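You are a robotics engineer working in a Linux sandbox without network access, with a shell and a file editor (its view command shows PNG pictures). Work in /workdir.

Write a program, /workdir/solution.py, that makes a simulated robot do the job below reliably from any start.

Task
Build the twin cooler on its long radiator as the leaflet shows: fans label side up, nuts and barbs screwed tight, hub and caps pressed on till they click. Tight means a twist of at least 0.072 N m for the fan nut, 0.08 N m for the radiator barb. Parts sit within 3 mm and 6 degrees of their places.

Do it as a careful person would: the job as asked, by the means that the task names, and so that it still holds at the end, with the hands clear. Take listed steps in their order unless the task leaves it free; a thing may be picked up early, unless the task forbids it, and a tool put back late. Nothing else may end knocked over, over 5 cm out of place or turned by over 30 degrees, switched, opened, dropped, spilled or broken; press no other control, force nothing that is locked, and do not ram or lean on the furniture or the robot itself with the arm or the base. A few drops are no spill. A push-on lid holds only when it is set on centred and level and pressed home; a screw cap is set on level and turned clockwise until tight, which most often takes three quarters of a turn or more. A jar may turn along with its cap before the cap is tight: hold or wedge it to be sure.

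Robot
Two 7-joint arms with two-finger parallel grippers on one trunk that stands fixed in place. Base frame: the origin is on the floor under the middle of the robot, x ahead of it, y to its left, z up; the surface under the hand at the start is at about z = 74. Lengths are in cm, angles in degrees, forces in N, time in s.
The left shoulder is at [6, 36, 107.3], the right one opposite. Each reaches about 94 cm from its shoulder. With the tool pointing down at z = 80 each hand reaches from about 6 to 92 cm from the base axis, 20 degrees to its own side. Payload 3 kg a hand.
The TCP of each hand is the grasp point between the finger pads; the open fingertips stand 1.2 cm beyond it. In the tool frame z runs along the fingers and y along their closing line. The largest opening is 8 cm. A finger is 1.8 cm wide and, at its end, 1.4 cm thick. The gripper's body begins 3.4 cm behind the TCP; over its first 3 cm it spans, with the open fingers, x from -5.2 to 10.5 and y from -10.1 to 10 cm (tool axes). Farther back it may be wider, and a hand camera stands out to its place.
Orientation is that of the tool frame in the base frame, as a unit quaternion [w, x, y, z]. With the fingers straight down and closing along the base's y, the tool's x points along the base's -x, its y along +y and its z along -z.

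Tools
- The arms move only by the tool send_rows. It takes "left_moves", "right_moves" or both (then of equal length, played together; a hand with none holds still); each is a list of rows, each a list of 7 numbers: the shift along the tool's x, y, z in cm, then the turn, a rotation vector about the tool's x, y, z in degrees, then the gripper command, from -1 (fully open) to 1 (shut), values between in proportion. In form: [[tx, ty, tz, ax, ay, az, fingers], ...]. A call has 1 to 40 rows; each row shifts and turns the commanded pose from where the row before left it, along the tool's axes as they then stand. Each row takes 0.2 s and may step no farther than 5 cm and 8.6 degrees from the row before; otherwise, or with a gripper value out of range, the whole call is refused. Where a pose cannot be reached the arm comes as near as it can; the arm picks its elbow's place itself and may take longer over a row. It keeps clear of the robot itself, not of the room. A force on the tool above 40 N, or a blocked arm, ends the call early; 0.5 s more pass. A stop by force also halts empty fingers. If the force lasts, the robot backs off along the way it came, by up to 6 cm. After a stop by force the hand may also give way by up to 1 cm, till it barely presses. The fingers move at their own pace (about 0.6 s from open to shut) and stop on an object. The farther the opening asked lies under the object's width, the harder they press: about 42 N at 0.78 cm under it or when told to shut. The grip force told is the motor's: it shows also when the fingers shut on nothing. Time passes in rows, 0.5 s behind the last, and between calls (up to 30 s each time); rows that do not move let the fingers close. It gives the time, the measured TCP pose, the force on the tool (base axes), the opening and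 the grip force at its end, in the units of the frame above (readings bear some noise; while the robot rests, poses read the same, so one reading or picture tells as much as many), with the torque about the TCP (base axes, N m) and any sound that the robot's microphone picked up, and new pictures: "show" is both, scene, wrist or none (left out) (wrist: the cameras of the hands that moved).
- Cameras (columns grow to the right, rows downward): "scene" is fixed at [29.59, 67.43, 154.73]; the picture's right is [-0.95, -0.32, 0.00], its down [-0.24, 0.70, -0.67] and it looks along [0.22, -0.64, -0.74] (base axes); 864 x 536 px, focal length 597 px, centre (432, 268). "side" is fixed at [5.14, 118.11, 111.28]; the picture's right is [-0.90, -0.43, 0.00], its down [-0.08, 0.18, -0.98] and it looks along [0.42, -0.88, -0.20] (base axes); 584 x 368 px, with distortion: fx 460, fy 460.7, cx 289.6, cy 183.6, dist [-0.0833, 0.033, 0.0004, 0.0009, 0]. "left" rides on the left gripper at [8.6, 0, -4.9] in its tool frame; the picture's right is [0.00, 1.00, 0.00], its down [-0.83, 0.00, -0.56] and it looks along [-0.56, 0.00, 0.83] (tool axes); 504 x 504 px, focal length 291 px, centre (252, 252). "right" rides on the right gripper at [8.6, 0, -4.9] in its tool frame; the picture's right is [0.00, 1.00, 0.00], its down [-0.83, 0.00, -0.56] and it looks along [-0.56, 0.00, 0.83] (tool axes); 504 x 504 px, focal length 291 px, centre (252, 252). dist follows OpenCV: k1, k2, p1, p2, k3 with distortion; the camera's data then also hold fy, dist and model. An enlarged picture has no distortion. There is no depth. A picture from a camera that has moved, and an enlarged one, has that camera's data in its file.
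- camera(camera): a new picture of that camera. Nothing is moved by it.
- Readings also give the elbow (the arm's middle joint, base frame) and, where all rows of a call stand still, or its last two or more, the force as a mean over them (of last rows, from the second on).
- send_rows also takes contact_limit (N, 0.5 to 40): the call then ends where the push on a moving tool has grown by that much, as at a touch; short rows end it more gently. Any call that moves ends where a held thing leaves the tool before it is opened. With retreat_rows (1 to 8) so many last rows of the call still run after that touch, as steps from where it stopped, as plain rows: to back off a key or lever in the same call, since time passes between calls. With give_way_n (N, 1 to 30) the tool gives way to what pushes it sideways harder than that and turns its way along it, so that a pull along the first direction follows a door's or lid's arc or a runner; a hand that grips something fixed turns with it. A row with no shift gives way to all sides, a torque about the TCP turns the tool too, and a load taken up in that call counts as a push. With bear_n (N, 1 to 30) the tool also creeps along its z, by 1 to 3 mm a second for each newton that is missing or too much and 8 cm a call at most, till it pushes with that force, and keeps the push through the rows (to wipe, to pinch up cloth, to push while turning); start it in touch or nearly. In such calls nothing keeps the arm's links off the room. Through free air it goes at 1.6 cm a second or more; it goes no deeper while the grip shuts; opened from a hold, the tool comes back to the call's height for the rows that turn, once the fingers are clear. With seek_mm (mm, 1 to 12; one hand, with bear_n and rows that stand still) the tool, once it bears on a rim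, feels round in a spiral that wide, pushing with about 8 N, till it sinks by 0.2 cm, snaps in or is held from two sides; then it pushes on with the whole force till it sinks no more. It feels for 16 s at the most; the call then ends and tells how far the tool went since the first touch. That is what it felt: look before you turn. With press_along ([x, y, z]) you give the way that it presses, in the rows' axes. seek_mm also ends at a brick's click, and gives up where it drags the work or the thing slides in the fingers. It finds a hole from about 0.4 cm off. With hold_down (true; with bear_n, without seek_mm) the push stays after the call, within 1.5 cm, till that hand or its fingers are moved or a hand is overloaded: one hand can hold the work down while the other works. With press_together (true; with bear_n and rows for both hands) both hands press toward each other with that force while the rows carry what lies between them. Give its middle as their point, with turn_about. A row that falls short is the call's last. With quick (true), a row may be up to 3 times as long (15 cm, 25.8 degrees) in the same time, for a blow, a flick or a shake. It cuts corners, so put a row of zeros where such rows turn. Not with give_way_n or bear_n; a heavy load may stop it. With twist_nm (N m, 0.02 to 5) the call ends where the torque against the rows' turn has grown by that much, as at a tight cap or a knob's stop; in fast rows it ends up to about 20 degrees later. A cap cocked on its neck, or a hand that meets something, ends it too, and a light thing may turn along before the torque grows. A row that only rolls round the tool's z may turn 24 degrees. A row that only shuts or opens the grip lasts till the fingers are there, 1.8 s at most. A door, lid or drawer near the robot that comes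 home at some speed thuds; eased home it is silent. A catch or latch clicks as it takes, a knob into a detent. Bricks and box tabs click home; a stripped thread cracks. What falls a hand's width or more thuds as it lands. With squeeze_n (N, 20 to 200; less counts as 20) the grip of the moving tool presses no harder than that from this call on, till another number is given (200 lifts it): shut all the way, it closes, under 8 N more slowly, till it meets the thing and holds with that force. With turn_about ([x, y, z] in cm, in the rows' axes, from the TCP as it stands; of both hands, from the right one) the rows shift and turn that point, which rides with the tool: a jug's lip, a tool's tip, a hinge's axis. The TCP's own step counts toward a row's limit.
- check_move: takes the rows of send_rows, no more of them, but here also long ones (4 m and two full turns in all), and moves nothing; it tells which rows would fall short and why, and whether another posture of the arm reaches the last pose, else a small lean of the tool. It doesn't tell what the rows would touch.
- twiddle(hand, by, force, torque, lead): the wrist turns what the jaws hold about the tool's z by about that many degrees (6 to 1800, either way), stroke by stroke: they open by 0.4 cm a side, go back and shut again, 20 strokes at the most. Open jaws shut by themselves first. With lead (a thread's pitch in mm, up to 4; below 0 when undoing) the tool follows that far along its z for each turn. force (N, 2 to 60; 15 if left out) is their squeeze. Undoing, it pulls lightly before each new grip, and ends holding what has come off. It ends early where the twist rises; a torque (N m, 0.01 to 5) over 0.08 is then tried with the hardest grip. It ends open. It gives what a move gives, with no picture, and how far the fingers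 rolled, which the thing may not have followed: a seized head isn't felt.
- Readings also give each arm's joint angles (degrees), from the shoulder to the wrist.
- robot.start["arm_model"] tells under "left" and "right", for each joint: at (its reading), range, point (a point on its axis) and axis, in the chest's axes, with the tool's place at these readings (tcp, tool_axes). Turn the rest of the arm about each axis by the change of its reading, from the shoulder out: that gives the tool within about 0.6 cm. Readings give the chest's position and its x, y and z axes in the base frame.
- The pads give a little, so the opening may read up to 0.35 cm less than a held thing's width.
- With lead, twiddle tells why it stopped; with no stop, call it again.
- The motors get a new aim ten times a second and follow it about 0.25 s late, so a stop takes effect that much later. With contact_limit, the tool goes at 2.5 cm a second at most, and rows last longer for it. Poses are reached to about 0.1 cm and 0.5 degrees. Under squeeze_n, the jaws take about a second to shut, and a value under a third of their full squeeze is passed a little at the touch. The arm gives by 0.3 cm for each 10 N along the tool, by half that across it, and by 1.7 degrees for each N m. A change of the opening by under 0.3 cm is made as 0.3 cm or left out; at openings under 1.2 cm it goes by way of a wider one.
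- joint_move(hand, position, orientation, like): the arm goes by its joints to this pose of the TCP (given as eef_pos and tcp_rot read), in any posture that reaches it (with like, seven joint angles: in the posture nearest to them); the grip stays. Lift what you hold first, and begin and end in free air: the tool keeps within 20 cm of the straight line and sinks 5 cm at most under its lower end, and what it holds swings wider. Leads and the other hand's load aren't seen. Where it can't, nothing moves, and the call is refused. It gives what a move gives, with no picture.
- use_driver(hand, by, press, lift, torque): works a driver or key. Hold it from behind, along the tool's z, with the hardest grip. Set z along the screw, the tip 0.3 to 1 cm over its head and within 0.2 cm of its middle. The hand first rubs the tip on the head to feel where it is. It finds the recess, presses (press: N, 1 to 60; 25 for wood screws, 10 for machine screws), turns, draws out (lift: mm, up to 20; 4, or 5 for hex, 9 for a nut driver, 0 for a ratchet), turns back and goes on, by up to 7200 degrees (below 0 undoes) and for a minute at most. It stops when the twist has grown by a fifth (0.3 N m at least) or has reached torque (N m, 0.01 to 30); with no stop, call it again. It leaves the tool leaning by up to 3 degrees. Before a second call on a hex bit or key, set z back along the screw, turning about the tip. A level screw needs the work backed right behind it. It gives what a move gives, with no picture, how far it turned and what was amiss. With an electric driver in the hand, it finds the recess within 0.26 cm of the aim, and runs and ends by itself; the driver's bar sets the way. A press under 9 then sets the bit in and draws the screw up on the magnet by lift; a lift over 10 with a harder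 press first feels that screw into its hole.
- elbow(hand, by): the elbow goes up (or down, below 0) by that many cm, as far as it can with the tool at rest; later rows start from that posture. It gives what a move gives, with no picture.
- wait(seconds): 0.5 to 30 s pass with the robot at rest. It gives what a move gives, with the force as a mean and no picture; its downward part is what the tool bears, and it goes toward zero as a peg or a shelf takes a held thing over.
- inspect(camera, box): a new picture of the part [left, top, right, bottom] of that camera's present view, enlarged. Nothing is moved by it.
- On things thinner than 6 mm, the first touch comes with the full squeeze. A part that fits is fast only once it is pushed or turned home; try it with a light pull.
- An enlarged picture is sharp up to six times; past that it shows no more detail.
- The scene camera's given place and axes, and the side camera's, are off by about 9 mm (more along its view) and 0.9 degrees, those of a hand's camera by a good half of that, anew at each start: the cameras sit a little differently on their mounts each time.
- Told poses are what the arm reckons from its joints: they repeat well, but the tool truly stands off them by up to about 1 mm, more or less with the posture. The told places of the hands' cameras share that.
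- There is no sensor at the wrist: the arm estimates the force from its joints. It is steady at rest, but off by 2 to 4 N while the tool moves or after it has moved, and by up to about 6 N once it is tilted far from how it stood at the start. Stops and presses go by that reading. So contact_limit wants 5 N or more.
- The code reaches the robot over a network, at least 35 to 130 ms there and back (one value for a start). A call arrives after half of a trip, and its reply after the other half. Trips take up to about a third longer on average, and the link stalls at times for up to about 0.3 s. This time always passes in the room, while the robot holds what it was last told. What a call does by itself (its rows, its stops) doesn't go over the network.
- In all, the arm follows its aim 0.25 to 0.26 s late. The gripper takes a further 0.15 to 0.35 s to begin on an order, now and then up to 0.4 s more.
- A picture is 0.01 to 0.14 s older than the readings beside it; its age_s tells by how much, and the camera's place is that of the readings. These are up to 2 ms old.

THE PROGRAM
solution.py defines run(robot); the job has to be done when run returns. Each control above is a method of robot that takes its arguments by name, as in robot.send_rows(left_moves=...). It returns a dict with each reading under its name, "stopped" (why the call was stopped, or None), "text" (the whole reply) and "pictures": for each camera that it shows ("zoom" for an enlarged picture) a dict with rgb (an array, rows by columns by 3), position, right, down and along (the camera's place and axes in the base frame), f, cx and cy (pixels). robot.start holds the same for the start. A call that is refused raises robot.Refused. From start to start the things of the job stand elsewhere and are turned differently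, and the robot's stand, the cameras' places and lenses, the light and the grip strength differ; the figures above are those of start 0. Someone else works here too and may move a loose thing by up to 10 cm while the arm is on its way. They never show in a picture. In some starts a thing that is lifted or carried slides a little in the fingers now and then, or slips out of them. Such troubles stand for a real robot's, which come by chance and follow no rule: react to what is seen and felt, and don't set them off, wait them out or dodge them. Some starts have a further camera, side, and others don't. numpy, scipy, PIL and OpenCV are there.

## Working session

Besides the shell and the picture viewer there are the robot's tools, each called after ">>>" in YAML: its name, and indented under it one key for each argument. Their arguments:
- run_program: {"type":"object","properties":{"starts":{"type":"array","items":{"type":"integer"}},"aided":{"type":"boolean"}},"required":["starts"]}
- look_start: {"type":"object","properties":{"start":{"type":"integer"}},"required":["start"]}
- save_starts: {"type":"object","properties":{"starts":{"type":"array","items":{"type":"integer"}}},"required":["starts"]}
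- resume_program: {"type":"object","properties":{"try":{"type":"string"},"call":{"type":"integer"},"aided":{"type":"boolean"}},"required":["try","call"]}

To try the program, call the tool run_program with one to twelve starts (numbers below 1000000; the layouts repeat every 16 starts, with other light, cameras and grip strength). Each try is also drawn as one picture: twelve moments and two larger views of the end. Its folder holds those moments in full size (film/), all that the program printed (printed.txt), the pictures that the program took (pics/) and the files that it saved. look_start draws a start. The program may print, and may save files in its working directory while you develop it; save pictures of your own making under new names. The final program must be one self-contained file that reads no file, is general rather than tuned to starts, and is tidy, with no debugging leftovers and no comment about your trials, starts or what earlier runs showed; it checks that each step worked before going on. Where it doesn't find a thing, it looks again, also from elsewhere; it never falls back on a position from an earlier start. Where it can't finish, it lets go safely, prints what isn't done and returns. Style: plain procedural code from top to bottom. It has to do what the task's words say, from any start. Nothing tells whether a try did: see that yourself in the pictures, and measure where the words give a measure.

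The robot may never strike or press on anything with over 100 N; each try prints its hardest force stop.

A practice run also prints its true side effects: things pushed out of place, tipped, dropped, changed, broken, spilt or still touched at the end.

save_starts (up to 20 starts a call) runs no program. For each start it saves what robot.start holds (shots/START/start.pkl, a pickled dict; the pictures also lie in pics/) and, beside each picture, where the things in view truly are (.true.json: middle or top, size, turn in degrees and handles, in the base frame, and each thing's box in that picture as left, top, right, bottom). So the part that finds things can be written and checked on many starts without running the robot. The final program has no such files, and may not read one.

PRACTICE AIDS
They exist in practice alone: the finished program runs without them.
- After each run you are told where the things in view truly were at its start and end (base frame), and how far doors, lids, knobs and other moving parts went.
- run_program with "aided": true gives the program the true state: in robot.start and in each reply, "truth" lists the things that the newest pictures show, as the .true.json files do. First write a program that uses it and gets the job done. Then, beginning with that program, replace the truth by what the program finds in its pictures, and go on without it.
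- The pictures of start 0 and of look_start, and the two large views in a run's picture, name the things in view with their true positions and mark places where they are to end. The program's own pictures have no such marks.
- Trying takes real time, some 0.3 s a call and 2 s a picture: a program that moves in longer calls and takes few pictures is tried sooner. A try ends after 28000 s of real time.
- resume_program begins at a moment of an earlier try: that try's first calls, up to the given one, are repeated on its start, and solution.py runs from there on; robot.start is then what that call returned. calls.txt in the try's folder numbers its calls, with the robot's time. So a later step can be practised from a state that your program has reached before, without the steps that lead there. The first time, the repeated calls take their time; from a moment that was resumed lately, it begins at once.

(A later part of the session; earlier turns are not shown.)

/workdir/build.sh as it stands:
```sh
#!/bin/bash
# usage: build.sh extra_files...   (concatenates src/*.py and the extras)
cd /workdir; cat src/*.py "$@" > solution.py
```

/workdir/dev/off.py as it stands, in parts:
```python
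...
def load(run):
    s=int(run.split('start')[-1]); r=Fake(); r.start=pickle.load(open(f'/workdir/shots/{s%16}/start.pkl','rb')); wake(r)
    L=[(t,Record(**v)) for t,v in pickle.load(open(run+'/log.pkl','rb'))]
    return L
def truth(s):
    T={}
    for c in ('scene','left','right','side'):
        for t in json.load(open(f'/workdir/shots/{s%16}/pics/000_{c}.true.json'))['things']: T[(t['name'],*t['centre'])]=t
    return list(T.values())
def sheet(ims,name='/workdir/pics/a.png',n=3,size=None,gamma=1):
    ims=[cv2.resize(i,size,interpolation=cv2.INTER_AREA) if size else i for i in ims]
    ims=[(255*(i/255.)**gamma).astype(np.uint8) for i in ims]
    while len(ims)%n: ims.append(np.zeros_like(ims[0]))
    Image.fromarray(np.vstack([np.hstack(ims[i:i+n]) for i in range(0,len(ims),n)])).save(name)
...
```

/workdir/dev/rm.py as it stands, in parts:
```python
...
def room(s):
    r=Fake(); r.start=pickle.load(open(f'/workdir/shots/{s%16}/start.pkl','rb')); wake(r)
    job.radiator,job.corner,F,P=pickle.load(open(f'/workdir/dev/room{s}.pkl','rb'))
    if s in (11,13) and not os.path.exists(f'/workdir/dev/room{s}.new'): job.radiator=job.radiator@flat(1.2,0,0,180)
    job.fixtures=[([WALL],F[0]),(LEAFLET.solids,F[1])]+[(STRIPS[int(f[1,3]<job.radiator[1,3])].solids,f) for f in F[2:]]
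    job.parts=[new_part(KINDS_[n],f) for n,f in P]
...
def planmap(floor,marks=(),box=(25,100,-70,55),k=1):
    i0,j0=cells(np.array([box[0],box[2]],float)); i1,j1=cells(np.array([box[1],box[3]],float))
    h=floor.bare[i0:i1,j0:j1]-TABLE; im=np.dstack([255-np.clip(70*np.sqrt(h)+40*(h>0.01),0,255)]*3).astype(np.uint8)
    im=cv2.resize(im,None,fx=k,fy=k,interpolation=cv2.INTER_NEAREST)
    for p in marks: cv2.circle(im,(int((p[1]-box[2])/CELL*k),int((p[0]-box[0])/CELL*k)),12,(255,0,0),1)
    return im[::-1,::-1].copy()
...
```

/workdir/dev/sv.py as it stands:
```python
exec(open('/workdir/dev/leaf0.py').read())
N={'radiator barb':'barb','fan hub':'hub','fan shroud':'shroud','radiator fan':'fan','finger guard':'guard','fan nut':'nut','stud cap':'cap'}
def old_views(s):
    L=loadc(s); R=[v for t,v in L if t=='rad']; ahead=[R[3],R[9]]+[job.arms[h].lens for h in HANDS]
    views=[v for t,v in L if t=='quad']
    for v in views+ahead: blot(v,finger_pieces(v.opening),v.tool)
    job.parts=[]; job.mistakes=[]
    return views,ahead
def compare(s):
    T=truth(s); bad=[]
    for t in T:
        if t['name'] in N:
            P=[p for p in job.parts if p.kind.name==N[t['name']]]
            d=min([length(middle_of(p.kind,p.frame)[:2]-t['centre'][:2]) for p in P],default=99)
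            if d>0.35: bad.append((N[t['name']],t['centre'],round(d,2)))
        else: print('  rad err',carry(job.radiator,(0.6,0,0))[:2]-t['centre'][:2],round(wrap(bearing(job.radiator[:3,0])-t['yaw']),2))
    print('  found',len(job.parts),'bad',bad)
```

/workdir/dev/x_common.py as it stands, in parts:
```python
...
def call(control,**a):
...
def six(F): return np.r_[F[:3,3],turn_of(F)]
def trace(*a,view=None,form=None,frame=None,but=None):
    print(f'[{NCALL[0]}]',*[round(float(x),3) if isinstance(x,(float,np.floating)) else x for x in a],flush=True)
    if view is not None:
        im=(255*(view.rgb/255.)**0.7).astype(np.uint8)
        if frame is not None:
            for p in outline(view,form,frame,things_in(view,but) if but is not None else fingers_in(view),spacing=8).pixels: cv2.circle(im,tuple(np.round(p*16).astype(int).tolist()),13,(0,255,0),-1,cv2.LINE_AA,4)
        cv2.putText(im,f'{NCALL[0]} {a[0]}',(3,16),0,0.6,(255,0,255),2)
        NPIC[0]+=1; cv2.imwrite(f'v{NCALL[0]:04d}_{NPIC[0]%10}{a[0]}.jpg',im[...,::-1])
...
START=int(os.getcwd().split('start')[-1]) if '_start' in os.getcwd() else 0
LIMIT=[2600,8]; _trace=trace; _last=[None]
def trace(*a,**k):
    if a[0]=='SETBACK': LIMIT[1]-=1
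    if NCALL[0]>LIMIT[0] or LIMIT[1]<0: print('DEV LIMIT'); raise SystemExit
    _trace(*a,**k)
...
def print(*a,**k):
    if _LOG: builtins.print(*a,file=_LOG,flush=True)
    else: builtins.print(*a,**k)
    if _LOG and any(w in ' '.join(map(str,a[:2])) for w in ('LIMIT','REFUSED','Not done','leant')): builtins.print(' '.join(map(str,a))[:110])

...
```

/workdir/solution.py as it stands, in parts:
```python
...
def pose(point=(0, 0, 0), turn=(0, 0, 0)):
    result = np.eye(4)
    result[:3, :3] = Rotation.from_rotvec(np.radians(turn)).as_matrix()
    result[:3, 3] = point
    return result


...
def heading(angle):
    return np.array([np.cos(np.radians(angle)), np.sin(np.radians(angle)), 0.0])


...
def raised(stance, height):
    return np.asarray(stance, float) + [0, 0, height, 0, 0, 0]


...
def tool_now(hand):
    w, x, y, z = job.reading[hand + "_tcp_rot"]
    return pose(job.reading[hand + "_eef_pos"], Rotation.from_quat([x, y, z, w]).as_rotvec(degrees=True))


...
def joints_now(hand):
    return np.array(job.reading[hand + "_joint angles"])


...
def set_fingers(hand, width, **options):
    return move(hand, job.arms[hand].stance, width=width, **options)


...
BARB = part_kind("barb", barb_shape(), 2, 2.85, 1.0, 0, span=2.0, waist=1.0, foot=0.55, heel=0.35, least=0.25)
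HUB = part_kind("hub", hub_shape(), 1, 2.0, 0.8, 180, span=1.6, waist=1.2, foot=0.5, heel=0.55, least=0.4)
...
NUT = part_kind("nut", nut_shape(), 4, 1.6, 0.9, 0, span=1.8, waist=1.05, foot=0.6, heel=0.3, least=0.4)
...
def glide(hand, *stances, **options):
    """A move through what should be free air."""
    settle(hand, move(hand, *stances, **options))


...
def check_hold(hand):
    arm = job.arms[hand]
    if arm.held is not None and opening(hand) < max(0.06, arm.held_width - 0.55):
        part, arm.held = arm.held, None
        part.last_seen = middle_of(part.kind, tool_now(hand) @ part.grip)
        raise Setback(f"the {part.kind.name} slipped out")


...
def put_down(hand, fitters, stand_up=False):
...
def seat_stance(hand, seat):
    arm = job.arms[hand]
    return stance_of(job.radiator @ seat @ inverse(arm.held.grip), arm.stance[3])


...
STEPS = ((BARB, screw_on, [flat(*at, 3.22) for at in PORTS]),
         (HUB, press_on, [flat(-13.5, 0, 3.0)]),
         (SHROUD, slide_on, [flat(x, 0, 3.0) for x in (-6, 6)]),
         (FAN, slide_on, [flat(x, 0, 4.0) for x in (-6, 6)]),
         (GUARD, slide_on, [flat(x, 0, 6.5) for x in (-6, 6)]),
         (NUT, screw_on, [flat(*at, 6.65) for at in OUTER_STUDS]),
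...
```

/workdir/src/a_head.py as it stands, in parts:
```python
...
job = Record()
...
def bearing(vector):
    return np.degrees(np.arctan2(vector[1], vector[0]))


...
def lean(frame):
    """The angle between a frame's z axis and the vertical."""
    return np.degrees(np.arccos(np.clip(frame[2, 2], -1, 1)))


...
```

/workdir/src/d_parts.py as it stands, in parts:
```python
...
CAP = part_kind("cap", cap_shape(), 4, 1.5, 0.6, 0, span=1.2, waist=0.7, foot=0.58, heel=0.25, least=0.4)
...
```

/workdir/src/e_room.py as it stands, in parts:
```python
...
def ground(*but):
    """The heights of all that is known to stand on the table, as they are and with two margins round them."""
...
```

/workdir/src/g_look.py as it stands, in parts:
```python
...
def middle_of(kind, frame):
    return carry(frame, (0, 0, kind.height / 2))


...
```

View /workdir/pics/a.png

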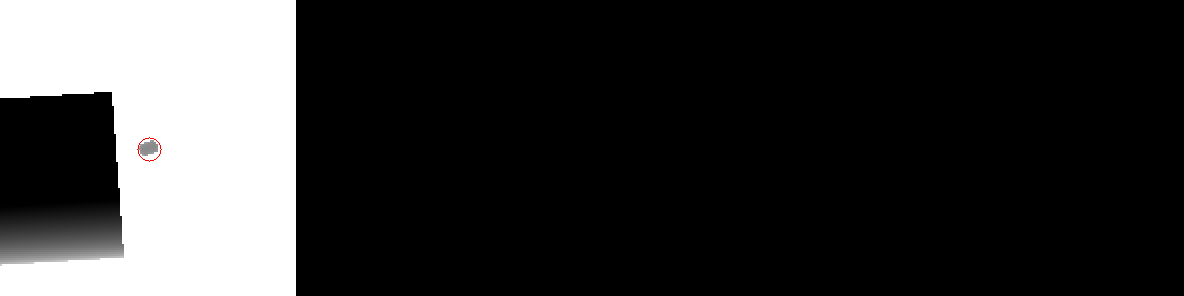

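```bash
cd /workdir && python3 - <<'E'
exec(open('/workdir/dev/rm.py').read())
for s in range(16):
    T=truth(s)
    print(s,[(t['centre'][:2],t['yaw']) for t in T if t['name']=='long radiator'],'caps',[[round(c) for c in t['centre'][:2]] for t in T if t['name']=='stud cap'], len(T))
room(13)
print([(p.kind.name,middle_of(p.kind,p.frame).round(1).tolist(),round(lean(p.frame)),round(bearing(p.frame[:3,2]))) for p in job.parts if p.kind is CAP], six(job.fixtures[1][1]))
sheet([planmap(ground(),[],(15,110,-75,60),1)],n=1,name='/workdir/pics/b.png')
E
```

```text
0 [([65.5, -8.8], 85.0)] caps [[42, -41], [47, -50]] 16
1 [([65.4, -13.6], -91.0)] caps [[40, -31], [55, -53]] 16
2 [([49.5, -3.5], -90.0)] caps [[35, -35], [60, -30]] 16
3 [([54.4, -2.8], -97.0)] caps [[40, -39], [40, -47]] 16
4 [([64.9, -8.5], -90.0)] caps [[66, -49], [75, -18]] 16
5 [([57.6, -14.2], -92.0)] caps [[69, -50], [50, -59]] 16
6 [([52.0, -4.5], -90.0)] caps [[59, -48], [37, -48]] 16
7 [([65.6, -20.6], -90.0)] caps [[54, -60], [77, -31]] 16
8 [([54.5, -18.5], -90.0)] caps [[52, -52], [43, -63]] 16
9 [([70.6, -3.2], 84.0)] caps [[76, -49], [82, -22]] 16
10 [([57.3, -3.3], -95.0)] caps [[42, -48], [54, -45]] 16
11 [([64.6, -2.4], -93.0)] caps [[61, -50], [52, -41]] 16
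12 [([61.1, -23.3], -88.0)] caps [[35, -45], [78, -62]] 16
13 [([63.7, -2.8], -94.0)] caps [[80, -28], [90, -25]] 16
14 [([63.2, -12.0], -100.0)] caps [[74, -48], [52, -53]] 16
15 [([54.2, -4.4], -85.0)] caps [[39, -37], [34, -46]] 16
[('cap', [73.4, -28.7, 74.6], 90, -23), ('cap', [79.8, -28.6, 74.6], 90, 109), ('cap', [74.1, -33.2, 74.6], 90, -13), ('cap', [90.3, -25.3, 74.6], 90, 109)] [77.931 -1.756 73.825 -0.017 -0.144  3.545]
```

```bash
cd /workdir && cat > dev/e3.py <<'E'
LIMIT[:]=[470,14]
dice=np.random.default_rng(START)
PLATES=START%2==0
S={k.name:(k,sk,se) for k,sk,se in STEPS}
def fake_fit(hand,way):
    put_down(hand,[]); return True
if PLATES: STEPS=[(S[n][0],S[n][1],[S[n][2][START//2%2]]) for n in ('shroud','fan','guard')]
elif START%4==1: STEPS=[S['hub'],(NUT,fake_fit,S['nut'][2][:1]),(CAP,fake_fit,S['cap'][2][:1])]
else: STEPS=[(CAP,fake_fit,S['cap'][2][:1]),(BARB,S['barb'][1],S['barb'][2][:1]),S['hub']]
DROPS={'shroud':1,'fan':1,'guard':1,'hub':1,'barb':1,'nut':1,'cap':1}
_swing=swing
def truths(kind):
    t=call('camera',camera='scene').get('truth') or []; items=t if isinstance(t,list) else t.get('things',t)
    return [(x['centre'],x['size'],x['yaw']) for x in items if x['name'].endswith(kind.name)]
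def swing(hand,angles,stance=None):
    import sys
    arm=job.arms[hand]
    if arm.held is not None and stance is not None and DROPS[arm.held.kind.name]>0 and (sys._getframe(3).f_code.co_name=='approach' or dice.random()<0.3):
        DROPS[arm.held.kind.name]-=1
        f=dice.uniform(0.45,0.95); now=joints_now(hand)
        _swing(hand,now+f*(angles-now))
        set_fingers(hand,min(8,arm.held_width+1.5)); set_fingers(hand,0)
        trace('DROP',arm.held.kind.name,tool_now(hand)[:3,3],truths(arm.held.kind))
        check_hold(hand)
    return _swing(hand,angles,stance)
_line_up=line_up; OFF=[1]
def line_up(hand,seat,height):
    st=_line_up(hand,seat,height)
    k=job.arms[hand].held.kind
    if k in (HUB,BARB) and OFF[0]:
        OFF[0]-=1; d=0.2*heading(dice.uniform(0,360)); trace('OFFSET',d); job.radiator=pose(d)@job.radiator; st=seat_stance(hand,seat); glide(hand,raised(st,height-0.5))
    return st
_note=note_search
def note_search(part,point,views,found):
    job.truth=truths(part.kind); trace('truth',job.truth); _note(part,point,views,found)
E
./build.sh dev/x_common.py dev/e3.py && python3 -m pyflakes solution.py 2>/dev/null | head; python3 -c "
import json;print(json.load(open('/workdir/shots/0/pics/000_scene.true.json'))['things'][:3])"
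```

```text
[{'name': 'long radiator', 'centre': [65.5, -8.8, 77.7], 'size': [30.4, 12.0, 7.4], 'yaw': 85.0, 'tilt': 0, 'foot_top_z': [74.0, 81.3], 'box': [308, 158, 427, 292]}, {'name': 'fan shroud', 'centre': [44.3, 0.3, 74.5], 'size': [12.0, 11.9, 1.0], 'yaw': -93.0, 'tilt': 0, 'foot_top_z': [74.0, 75.0], 'box': [426, 255, 509, 323]}, {'name': 'radiator fan', 'centre': [60.9, 17.4, 75.2], 'size': [12.0, 11.9, 2.5], 'yaw': -116.0, 'tilt': 0, 'foot_top_z': [74.0, 76.5], 'box': [292, 292, 392, 381]}]
```

>>> run_program:
  starts: [112,113,114,115,117,118,119,120,122,121]
  aided: true

```text
start 112: the program ran to its end; ended at 463 s after 472 calls; force stops 0; side effects: none; picture: runs/023_start112/film.png
truly, at the start (base frame, cm): long radiator middle [65.5, -8.8, 77.7], turned 85.0 degrees; fan shroud middle [44.3, 0.3, 74.5], turned -93.0 degrees; radiator fan middle [60.9, 17.5, 75.2], turned -116.0 degrees; finger guard middle [42.8, 14.5, 74.7], turned -90.0 degrees; fan shroud middle [44.7, -13.7, 74.5], turned -91.0 degrees; radiator fan middle [60.3, -33.3, 75.2], turned -90.0 degrees; finger guard middle [45.0, -31.8, 74.7], turned -85.0 degrees; radiator barb middle [76.8, -45.9, 75.0], turned -64.0 degrees; radiator barb middle [40.3, -49.4, 75.0], turned 165.0 degrees; fan hub middle [76.2, 35.1, 74.8], turned 88.0 degrees; fan nut middle [37.5, 24.7, 74.8], turned -51.0 degrees; fan nut middle [36.0, 34.3, 74.8], turned -175.0 degrees; fan nut middle [53.4, 33.7, 74.8], turned 62.0 degrees; fan nut middle [35.0, 2.4, 74.8], turned 173.0 degrees; stud cap middle [41.6, -41.0, 74.6], turned 123.0 degrees; stud cap middle [47.0, -50.3, 74.6], turned -30.0 degrees
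truly, at the end (base frame, cm): long radiator middle [65.1, -8.1, 77.7], turned 84.0 degrees; fan shroud middle [44.3, 0.3, 74.5], turned -93.0 degrees; radiator fan middle [64.5, -14.7, 79.2], turned -6.0 degrees; finger guard middle [62.6, -9.4, 81.6], turned 112.0 degrees; fan shroud middle [64.4, -14.7, 77.5], turned -6.0 degrees; radiator fan middle [60.3, -33.3, 75.2], turned -90.0 degrees; finger guard middle [48.0, -16.0, 74.7], turned -95.0 degrees; radiator barb middle [76.8, -45.9, 75.0], turned -64.0 degrees; radiator barb middle [40.3, -49.4, 75.0], turned 165.0 degrees; fan hub middle [76.2, 35.1, 74.8], turned 88.0 degrees; fan nut middle [37.5, 24.7, 74.8], turned -51.0 degrees; fan nut middle [36.0, 34.3, 74.8], turned -175.0 degrees; fan nut middle [53.4, 33.7, 74.8], turned 62.0 degrees; fan nut middle [35.0, 2.4, 74.8], turned 173.0 degrees; stud cap middle [41.6, -41.0, 74.6], turned 123.0 degrees; stud cap middle [47.0, -50.3, 74.6], turned -30.0 degrees
DEV LIMIT

start 113: the program ran to its end; ended at 663 s after 474 calls; force stops 0; side effects: none; picture: runs/023_start113/film.png
truly, at the start (base frame, cm): long radiator middle [65.4, -13.6, 77.7], turned -91.0 degrees; fan shroud middle [45.1, -7.0, 74.5], turned 93.0 degrees; radiator fan middle [66.2, 12.1, 75.2], turned -90.0 degrees; finger guard middle [50.0, 9.3, 74.7], turned -91.0 degrees; fan shroud middle [50.7, -21.5, 74.5], turned -83.0 degrees; radiator fan middle [64.9, -38.7, 75.2], turned -94.0 degrees; finger guard middle [49.8, -36.8, 74.7], turned -95.0 degrees; radiator barb middle [63.2, -58.0, 75.0], turned -82.0 degrees; radiator barb middle [54.0, -58.2, 75.0], turned -35.0 degrees; fan hub middle [88.1, 19.2, 74.8], turned 16.0 degrees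; fan nut middle [65.0, 29.5, 74.8], turned -113.0 degrees; fan nut middle [41.3, 18.9, 74.8], turned -179.0 degrees; fan nut middle [47.7, 28.4, 74.8], turned -170.0 degrees; fan nut middle [75.3, 14.2, 74.8], turned 104.0 degrees; stud cap middle [39.9, -30.6, 74.6], turned 180.0 degrees; stud cap middle [54.8, -53.2, 74.6], turned 169.0 degrees
truly, at the end (base frame, cm): long radiator middle [65.5, -13.7, 77.7], turned -91.0 degrees; fan shroud middle [45.1, -7.0, 74.5], turned 93.0 degrees; radiator fan middle [66.2, 12.1, 75.2], turned -90.0 degrees; finger guard middle [50.0, 9.3, 74.7], turned -91.0 degrees; fan shroud middle [50.7, -21.5, 74.5], turned -83.0 degrees; radiator fan middle [64.9, -38.7, 75.2], turned -94.0 degrees; finger guard middle [49.8, -36.8, 74.7], turned -95.0 degrees; radiator barb middle [63.2, -58.0, 75.0], turned -82.0 degrees; radiator barb middle [54.0, -58.2, 75.0], turned -35.0 degrees; fan hub middle [65.6, 0.4, 78.0], turned -91.0 degrees; fan nut middle [72.0, 30.0, 74.8], turned -35.0 degrees; fan nut middle [41.3, 18.9, 74.8], turned -179.0 degrees; fan nut middle [47.7, 28.4, 74.8], turned -170.0 degrees; fan nut middle [56.0, 30.1, 74.8], turned -20.0 degrees; stud cap middle [39.9, -30.6, 74.6], turned 180.0 degrees; stud cap middle [54.8, -53.2, 74.6], turned 169.0 degrees
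DEV LIMIT

start 114: the program ran to its end; ended at 302 s after 305 calls; force stops 0; side effects: none; picture: runs/023_start114/film.png
truly, at the start (base frame, cm): long radiator middle [49.5, -3.5, 77.7], turned -90.0 degrees; fan shroud middle [33.5, 2.7, 74.5], turned -119.0 degrees; radiator fan middle [52.1, 20.9, 75.2], turned 25.0 degrees; finger guard middle [34.7, 22.2, 74.7], turned -92.0 degrees; fan shroud middle [34.2, -23.7, 74.5], turned -90.0 degrees; radiator fan middle [67.7, -41.2, 75.2], turned 175.0 degrees; finger guard middle [49.0, -26.7, 74.7], turned -180.0 degrees; radiator barb middle [39.8, -34.8, 75.0], turned 170.0 degrees; radiator barb middle [53.9, -49.4, 75.0], turned -168.0 degrees; fan hub middle [50.1, 32.8, 75.2], turned -30.0 degrees; fan nut middle [43.6, 33.9, 75.2], turned 150.0 degrees; fan nut middle [28.9, 35.5, 74.8], turned 46.0 degrees; fan nut middle [63.0, 28.7, 74.8], turned 133.0 degrees; fan nut middle [68.3, 21.3, 74.8], turned -163.0 degrees; stud cap middle [34.7, -35.4, 74.6], turned 68.0 degrees; stud cap middle [60.0, -29.6, 74.6], turned -177.0 degrees
truly, at the end (base frame, cm): long radiator middle [49.5, -3.4, 77.7], turned -90.0 degrees; fan shroud middle [49.4, -8.8, 77.5], turned 180.0 degrees; radiator fan middle [49.5, -8.8, 79.2], turned 180.0 degrees; finger guard middle [34.7, 22.2, 74.7], turned -92.0 degrees; fan shroud middle [34.2, -23.7, 74.5], turned -90.0 degrees; radiator fan middle [67.7, -41.2, 75.2], turned 175.0 degrees; finger guard middle [49.5, -8.8, 81.2], turned 0.0 degrees; radiator barb middle [39.8, -34.8, 75.0], turned 170.0 degrees; radiator barb middle [53.9, -49.4, 75.0], turned -168.0 degrees; fan hub middle [50.1, 32.8, 75.2], turned -30.0 degrees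; fan nut middle [43.6, 33.9, 75.2], turned 150.0 degrees; fan nut middle [28.9, 35.5, 74.8], turned 46.0 degrees; fan nut middle [63.0, 28.7, 74.8], turned 133.0 degrees; fan nut middle [68.3, 21.3, 74.8], turned -163.0 degrees; stud cap middle [34.7, -35.4, 74.6], turned 68.0 degrees; stud cap middle [60.0, -29.6, 74.6], turned -177.0 degrees

start 115: the program ran to its end; ended at 641 s after 421 calls; force stops 0; side effects: none; picture: runs/023_start115/film.png
truly, at the start (base frame, cm): long radiator middle [54.4, -2.8, 77.7], turned -97.0 degrees; fan shroud middle [37.5, 3.2, 74.5], turned -93.0 degrees; radiator fan middle [55.2, 22.0, 75.2], turned -95.0 degrees; finger guard middle [36.5, 21.4, 74.7], turned -63.0 degrees; fan shroud middle [36.9, -11.1, 74.5], turned -87.0 degrees; radiator fan middle [56.4, -26.8, 75.2], turned -179.0 degrees; finger guard middle [37.1, -28.0, 74.7], turned 32.0 degrees; radiator barb middle [55.7, -47.4, 75.0], turned 6.0 degrees; radiator barb middle [68.3, -43.4, 75.0], turned 85.0 degrees; fan hub middle [47.9, 39.0, 74.8], turned 99.0 degrees; fan nut middle [70.6, 18.5, 74.8], turned -6.0 degrees; fan nut middle [70.1, 25.6, 74.8], turned -179.0 degrees; fan nut middle [59.0, 32.9, 75.2], turned -83.0 degrees; fan nut middle [55.2, 39.4, 74.8], turned -138.0 degrees; stud cap middle [39.6, -39.4, 75.0], turned 12.0 degrees; stud cap middle [39.6, -46.7, 74.6], turned 33.0 degrees
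truly, at the end (base frame, cm): long radiator middle [54.4, -2.6, 77.7], turned -97.0 degrees; fan shroud middle [37.5, 3.2, 74.5], turned -93.0 degrees; radiator fan middle [55.2, 22.0, 75.2], turned -95.0 degrees; finger guard middle [36.5, 21.4, 74.7], turned -63.0 degrees; fan shroud middle [36.9, -11.1, 74.5], turned -87.0 degrees; radiator fan middle [56.4, -26.8, 75.2], turned -179.0 degrees; finger guard middle [37.1, -28.0, 74.7], turned 32.0 degrees; radiator barb middle [55.7, -47.4, 75.0], turned 6.0 degrees; radiator barb middle [58.2, -23.0, 75.8], turned 173.0 degrees; fan hub middle [47.9, 39.0, 74.8], turned 99.0 degrees; fan nut middle [70.6, 18.5, 74.8], turned -6.0 degrees; fan nut middle [70.1, 25.6, 74.8], turned -179.0 degrees; fan nut middle [59.0, 32.9, 75.2], turned -83.0 degrees; fan nut middle [55.2, 39.4, 74.8], turned -138.0 degrees; stud cap middle [36.9, -3.6, 74.6], turned -89.0 degrees; stud cap middle [39.6, -46.7, 74.6], turned 33.0 degrees
Not done: 1 of 1 of the barbs not fitted.
Not done: 1 of 1 of the hubs not fitted.

start 117: the program ran to its end; ended at 662 s after 463 calls; force stops 0; side effects: none; picture: runs/023_start117/film.png
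truly, at the start (base frame, cm): long radiator middle [57.6, -14.2, 77.7], turned -92.0 degrees; fan shroud middle [40.6, -4.9, 74.5], turned -83.0 degrees; radiator fan middle [53.2, 12.4, 75.2], turned -84.0 degrees; finger guard middle [36.8, 13.8, 74.7], turned 10.0 degrees; fan shroud middle [39.8, -24.6, 74.5], turned 86.0 degrees; radiator fan middle [60.3, -39.5, 75.2], turned -49.0 degrees; finger guard middle [38.3, -39.3, 74.7], turned -82.0 degrees; radiator barb middle [81.1, -45.0, 75.0], turned -80.0 degrees; radiator barb middle [69.3, -57.8, 75.0], turned -71.0 degrees; fan hub middle [76.8, 13.7, 74.8], turned -133.0 degrees; fan nut middle [30.7, -6.9, 74.8], turned -7.0 degrees; fan nut middle [63.6, 11.2, 74.8], turned -140.0 degrees; fan nut middle [75.6, 6.4, 74.8], turned 146.0 degrees; fan nut middle [39.7, 30.1, 74.8], turned 9.0 degrees; stud cap middle [68.7, -50.5, 74.6], turned 64.0 degrees; stud cap middle [50.1, -58.8, 74.6], turned 81.0 degrees
truly, at the end (base frame, cm): long radiator middle [57.7, -14.4, 77.7], turned -91.0 degrees; fan shroud middle [40.6, -4.9, 74.5], turned -83.0 degrees; radiator fan middle [53.2, 12.4, 75.2], turned -84.0 degrees; finger guard middle [36.8, 13.8, 74.7], turned 10.0 degrees; fan shroud middle [39.8, -24.6, 74.5], turned 86.0 degrees; radiator fan middle [60.3, -39.5, 75.2], turned -49.0 degrees; finger guard middle [38.3, -39.3, 74.7], turned -82.0 degrees; radiator barb middle [81.1, -45.0, 75.0], turned -80.0 degrees; radiator barb middle [69.3, -57.8, 75.0], turned -71.0 degrees; fan hub middle [58.1, -0.4, 78.0], turned -92.0 degrees; fan nut middle [30.7, -6.9, 74.8], turned -7.0 degrees; fan nut middle [66.5, 8.3, 74.8], turned -136.0 degrees; fan nut middle [75.6, 6.4, 74.8], turned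 146.0 degrees; fan nut middle [39.7, 30.1, 74.8], turned 9.0 degrees; stud cap middle [68.7, -50.5, 74.6], turned 64.0 degrees; stud cap middle [50.1, -58.8, 74.6], turned 81.0 degrees

start 118: the program ran to its end; ended at 542 s after 472 calls; force stops 0; side effects: none; picture: runs/023_start118/film.png
truly, at the start (base frame, cm): long radiator middle [52.0, -4.5, 77.7], turned -90.0 degrees; fan shroud middle [37.2, 4.0, 74.5], turned -93.0 degrees; radiator fan middle [51.3, 19.5, 75.2], turned -90.0 degrees; finger guard middle [32.0, 19.2, 74.7], turned -3.0 degrees; fan shroud middle [33.5, -12.6, 74.5], turned -131.0 degrees; radiator fan middle [48.1, -29.0, 75.2], turned -89.0 degrees; finger guard middle [32.3, -29.5, 74.7], turned -180.0 degrees; radiator barb middle [68.7, -36.2, 75.0], turned -11.0 degrees; radiator barb middle [62.4, -26.8, 75.0], turned 117.0 degrees; fan hub middle [62.2, 14.1, 74.8], turned -171.0 degrees; fan nut middle [29.3, 35.9, 74.8], turned -99.0 degrees; fan nut middle [33.9, 29.6, 74.8], turned 174.0 degrees; fan nut middle [44.3, 42.7, 74.8], turned -57.0 degrees; fan nut middle [51.3, 38.9, 74.8], turned 59.0 degrees; stud cap middle [59.3, -48.4, 74.6], turned 81.0 degrees; stud cap middle [37.0, -48.0, 74.6], turned 13.0 degrees
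truly, at the end (base frame, cm): long radiator middle [55.4, 9.4, 79.1], turned -2.0 degrees; fan shroud middle [54.3, 0.2, 76.3], turned 88.0 degrees; radiator fan middle [50.9, 20.4, 75.2], turned -90.0 degrees; finger guard middle [32.0, 19.2, 74.7], turned -3.0 degrees; fan shroud middle [66.0, 43.9, 74.5], turned 150.0 degrees; radiator fan middle [48.1, -29.0, 75.2], turned -89.0 degrees; finger guard middle [32.3, -29.5, 74.7], turned -180.0 degrees; radiator barb middle [68.7, -36.2, 75.0], turned -11.0 degrees; radiator barb middle [62.4, -26.8, 75.0], turned 117.0 degrees; fan hub middle [62.2, 14.1, 74.8], turned -158.0 degrees; fan nut middle [29.3, 35.9, 74.8], turned -99.0 degrees; fan nut middle [33.9, 29.6, 74.8], turned 174.0 degrees; fan nut middle [44.3, 42.7, 74.8], turned -57.0 degrees; fan nut middle [51.3, 38.9, 74.8], turned 59.0 degrees; stud cap middle [59.3, -48.4, 74.6], turned 81.0 degrees; stud cap middle [37.0, -48.0, 74.6], turned 13.0 degrees
Not done: 1 of 1 of the shrouds not fitted.
Not done: 1 of 1 of the fans not fitted.
Not done: 1 of 1 of the guards not fitted.

start 119: the program ran to its end; ended at 444 s after 313 calls; force stops 0; side effects: none; picture: runs/023_start119/film.png
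truly, at the start (base frame, cm): long radiator middle [65.6, -20.6, 77.7], turned -90.0 degrees; fan shroud middle [48.3, -11.3, 74.5], turned -92.0 degrees; radiator fan middle [69.7, 3.3, 75.2], turned 171.0 degrees; finger guard middle [47.2, 4.0, 74.7], turned -6.0 degrees; fan shroud middle [47.6, -25.5, 74.5], turned -90.0 degrees; radiator fan middle [88.7, -56.0, 75.2], turned 109.0 degrees; finger guard middle [50.4, -45.1, 74.7], turned -113.0 degrees; radiator barb middle [48.7, -63.7, 75.0], turned -127.0 degrees; radiator barb middle [43.6, -58.9, 75.0], turned 159.0 degrees; fan hub middle [89.2, 15.7, 74.8], turned -172.0 degrees; fan nut middle [57.6, 18.8, 75.2], turned 82.0 degrees; fan nut middle [77.1, 24.2, 74.8], turned 152.0 degrees; fan nut middle [77.4, 13.0, 74.8], turned -121.0 degrees; fan nut middle [50.8, 23.4, 74.8], turned -134.0 degrees; stud cap middle [53.9, -60.1, 74.6], turned -15.0 degrees; stud cap middle [77.2, -31.1, 74.6], turned -159.0 degrees
truly, at the end (base frame, cm): long radiator middle [65.5, -17.8, 77.7], turned -91.0 degrees; fan shroud middle [48.3, -11.3, 74.5], turned -92.0 degrees; radiator fan middle [69.7, 3.9, 75.2], turned 173.0 degrees; finger guard middle [47.2, 4.0, 74.7], turned -6.0 degrees; fan shroud middle [47.6, -25.5, 74.5], turned -90.0 degrees; radiator fan middle [88.7, -56.0, 75.2], turned 109.0 degrees; finger guard middle [50.2, -45.0, 74.7], turned -113.0 degrees; radiator barb middle [48.7, -63.7, 75.0], turned -127.0 degrees; radiator barb middle [58.6, -45.0, 75.0], turned 0.0 degrees; fan hub middle [89.2, 15.7, 74.8], turned -172.0 degrees; fan nut middle [57.6, 18.8, 75.2], turned 82.0 degrees; fan nut middle [77.1, 24.2, 74.8], turned 152.0 degrees; fan nut middle [77.4, 13.0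, 74.8], turned -121.0 degrees; fan nut middle [50.8, 23.4, 74.8], turned -134.0 degrees; stud cap middle [53.9, -60.1, 74.6], turned -15.0 degrees; stud cap middle [77.2, -31.1, 74.6], turned -159.0 degrees
Not done: 1 of 1 of the barbs not fitted.
Not done: 1 of 1 of the hubs not fitted.

start 120: the program ran to its end; ended at 390 s after 331 calls; force stops 0; side effects: none; picture: runs/023_start120/film.png
truly, at the start (base frame, cm): long radiator middle [54.5, -18.5, 77.7], turned -90.0 degrees; fan shroud middle [37.9, -10.0, 74.5], turned 74.0 degrees; radiator fan middle [58.1, 5.2, 75.2], turned 88.0 degrees; finger guard middle [37.4, 7.3, 74.7], turned -97.0 degrees; fan shroud middle [39.1, -26.6, 74.5], turned -96.0 degrees; radiator fan middle [57.8, -42.8, 75.2], turned -21.0 degrees; finger guard middle [41.3, -43.0, 74.7], turned -94.0 degrees; radiator barb middle [31.8, -59.0, 75.0], turned -29.0 degrees; radiator barb middle [52.9, -61.3, 75.0], turned 154.0 degrees; fan hub middle [63.8, 21.6, 75.0], turned 90.0 degrees; fan nut middle [70.8, 13.9, 74.8], turned -19.0 degrees; fan nut middle [52.9, 16.9, 75.2], turned -152.0 degrees; fan nut middle [33.9, 15.9, 74.8], turned -80.0 degrees; fan nut middle [55.5, 24.0, 74.8], turned -50.0 degrees; stud cap middle [51.9, -51.6, 74.6], turned 39.0 degrees; stud cap middle [43.0, -62.7, 74.6], turned -46.0 degrees
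truly, at the end (base frame, cm): long radiator middle [54.5, -18.5, 77.7], turned -90.0 degrees; fan shroud middle [54.4, -11.9, 77.5], turned -90.0 degrees; radiator fan middle [54.4, -12.0, 79.2], turned -90.0 degrees; finger guard middle [48.2, -1.3, 78.6], turned 177.0 degrees; fan shroud middle [39.1, -26.6, 74.5], turned -96.0 degrees; radiator fan middle [57.8, -42.8, 75.2], turned -21.0 degrees; finger guard middle [39.9, 2.0, 76.1], turned -44.0 degrees; radiator barb middle [31.8, -59.0, 75.0], turned -29.0 degrees; radiator barb middle [52.9, -61.3, 75.0], turned 154.0 degrees; fan hub middle [63.8, 21.6, 75.0], turned 90.0 degrees; fan nut middle [70.8, 13.9, 74.8], turned -19.0 degrees; fan nut middle [52.9, 16.9, 75.2], turned -152.0 degrees; fan nut middle [33.9, 15.9, 74.8], turned -80.0 degrees; fan nut middle [55.5, 24.0, 74.8], turned -50.0 degrees; stud cap middle [51.9, -51.6, 74.6], turned 39.0 degrees; stud cap middle [43.0, -62.7, 74.6], turned -46.0 degrees
Not done: 1 of 1 of the guards not fitted.

start 122: the program ran to its end; ended at 332 s after 339 calls; force stops 0; side effects: none; picture: runs/023_start122/film.png
truly, at the start (base frame, cm): long radiator middle [57.3, -3.3, 77.7], turned -95.0 degrees; fan shroud middle [38.5, 2.8, 74.5], turned -86.0 degrees; radiator fan middle [59.4, 22.0, 75.2], turned 32.0 degrees; finger guard middle [37.6, 19.8, 74.7], turned 165.0 degrees; fan shroud middle [37.4, -12.6, 74.5], turned -81.0 degrees; radiator fan middle [59.2, -28.7, 75.2], turned -113.0 degrees; finger guard middle [37.8, -27.6, 74.7], turned -89.0 degrees; radiator barb middle [70.8, -31.1, 75.0], turned -173.0 degrees; radiator barb middle [73.0, -41.2, 75.0], turned 92.0 degrees; fan hub middle [43.4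, 38.7, 74.8], turned 87.0 degrees; fan nut middle [32.1, 35.9, 74.8], turned -96.0 degrees; fan nut middle [47.8, 25.4, 74.8], turned 45.0 degrees; fan nut middle [35.3, 31.0, 74.8], turned -85.0 degrees; fan nut middle [61.9, 33.5, 75.2], turned 41.0 degrees; stud cap middle [41.6, -47.6, 74.6], turned -137.0 degrees; stud cap middle [53.9, -45.0, 74.6], turned 113.0 degrees
truly, at the end (base frame, cm): long radiator middle [57.3, -3.3, 77.7], turned -95.0 degrees; fan shroud middle [56.8, -8.8, 77.5], turned 175.0 degrees; radiator fan middle [59.4, 22.0, 75.2], turned 32.0 degrees; finger guard middle [50.3, 3.9, 78.2], turned 74.0 degrees; fan shroud middle [37.4, -12.6, 74.5], turned -81.0 degrees; radiator fan middle [56.8, -8.6, 79.2], turned -95.0 degrees; finger guard middle [56.8, -8.7, 81.2], turned 175.0 degrees; radiator barb middle [70.8, -31.1, 75.0], turned -173.0 degrees; radiator barb middle [73.0, -41.2, 75.0], turned 92.0 degrees; fan hub middle [43.4, 38.7, 74.8], turned 87.0 degrees; fan nut middle [32.1, 35.9, 74.8], turned -96.0 degrees; fan nut middle [47.8, 25.4, 74.8], turned 45.0 degrees; fan nut middle [35.3, 31.0, 74.8], turned -85.0 degrees; fan nut middle [61.9, 33.5, 75.2], turned 41.0 degrees; stud cap middle [41.6, -47.6, 74.6], turned -137.0 degrees; stud cap middle [53.9, -45.0, 74.6], turned 113.0 degrees

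start 121: the program ran to its end; ended at 605 s after 442 calls; force stops 0; side effects: none; picture: runs/023_start121/film.png
truly, at the start (base frame, cm): long radiator middle [70.6, -3.2, 77.7], turned 84.0 degrees; fan shroud middle [49.8, 4.0, 74.5], turned -92.0 degrees; radiator fan middle [69.6, 21.5, 75.2], turned -18.0 degrees; finger guard middle [48.0, 18.5, 74.7], turned -92.0 degrees; fan shroud middle [49.6, -11.8, 74.5], turned -19.0 degrees; radiator fan middle [88.0, -33.9, 75.2], turned -103.0 degrees; finger guard middle [48.0, -29.7, 74.7], turned 29.0 degrees; radiator barb middle [66.4, -23.3, 75.0], turned -139.0 degrees; radiator barb middle [55.5, -48.0, 75.0], turned -26.0 degrees; fan hub middle [76.0, 39.4, 74.8], turned 95.0 degrees; fan nut middle [51.9, 27.7, 74.8], turned -114.0 degrees; fan nut middle [67.6, 38.5, 74.8], turned 102.0 degrees; fan nut middle [59.1, 11.1, 74.8], turned -140.0 degrees; fan nut middle [59.4, 28.1, 74.8], turned 161.0 degrees; stud cap middle [76.3, -48.9, 74.6], turned 179.0 degrees; stud cap middle [81.5, -22.0, 74.6], turned -78.0 degrees
truly, at the end (base frame, cm): long radiator middle [70.5, -3.3, 77.7], turned 84.0 degrees; fan shroud middle [49.8, 3.9, 74.5], turned -92.0 degrees; radiator fan middle [69.6, 21.5, 75.2], turned -18.0 degrees; finger guard middle [48.0, 18.5, 74.7], turned -92.0 degrees; fan shroud middle [49.6, -11.8, 74.5], turned -19.0 degrees; radiator fan middle [88.0, -33.9, 75.2], turned -103.0 degrees; finger guard middle [48.0, -29.7, 74.7], turned 29.0 degrees; radiator barb middle [66.4, -23.3, 75.0], turned -139.0 degrees; radiator barb middle [55.5, -48.0, 75.0], turned -26.0 degrees; fan hub middle [68.9, -17.3, 78.0], turned -96.0 degrees; fan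 nut middle [72.3, -32.3, 74.8], turned -70.0 degrees; fan nut middle [67.6, 38.5, 74.8], turned 102.0 degrees; fan nut middle [71.6, -8.2, 77.8], turned 173.0 degrees; fan nut middle [59.4, 28.1, 74.8], turned 161.0 degrees; stud cap middle [76.3, -48.9, 74.6], turned 179.0 degrees; stud cap middle [81.5, -22.0, 74.6], turned -78.0 degrees
```

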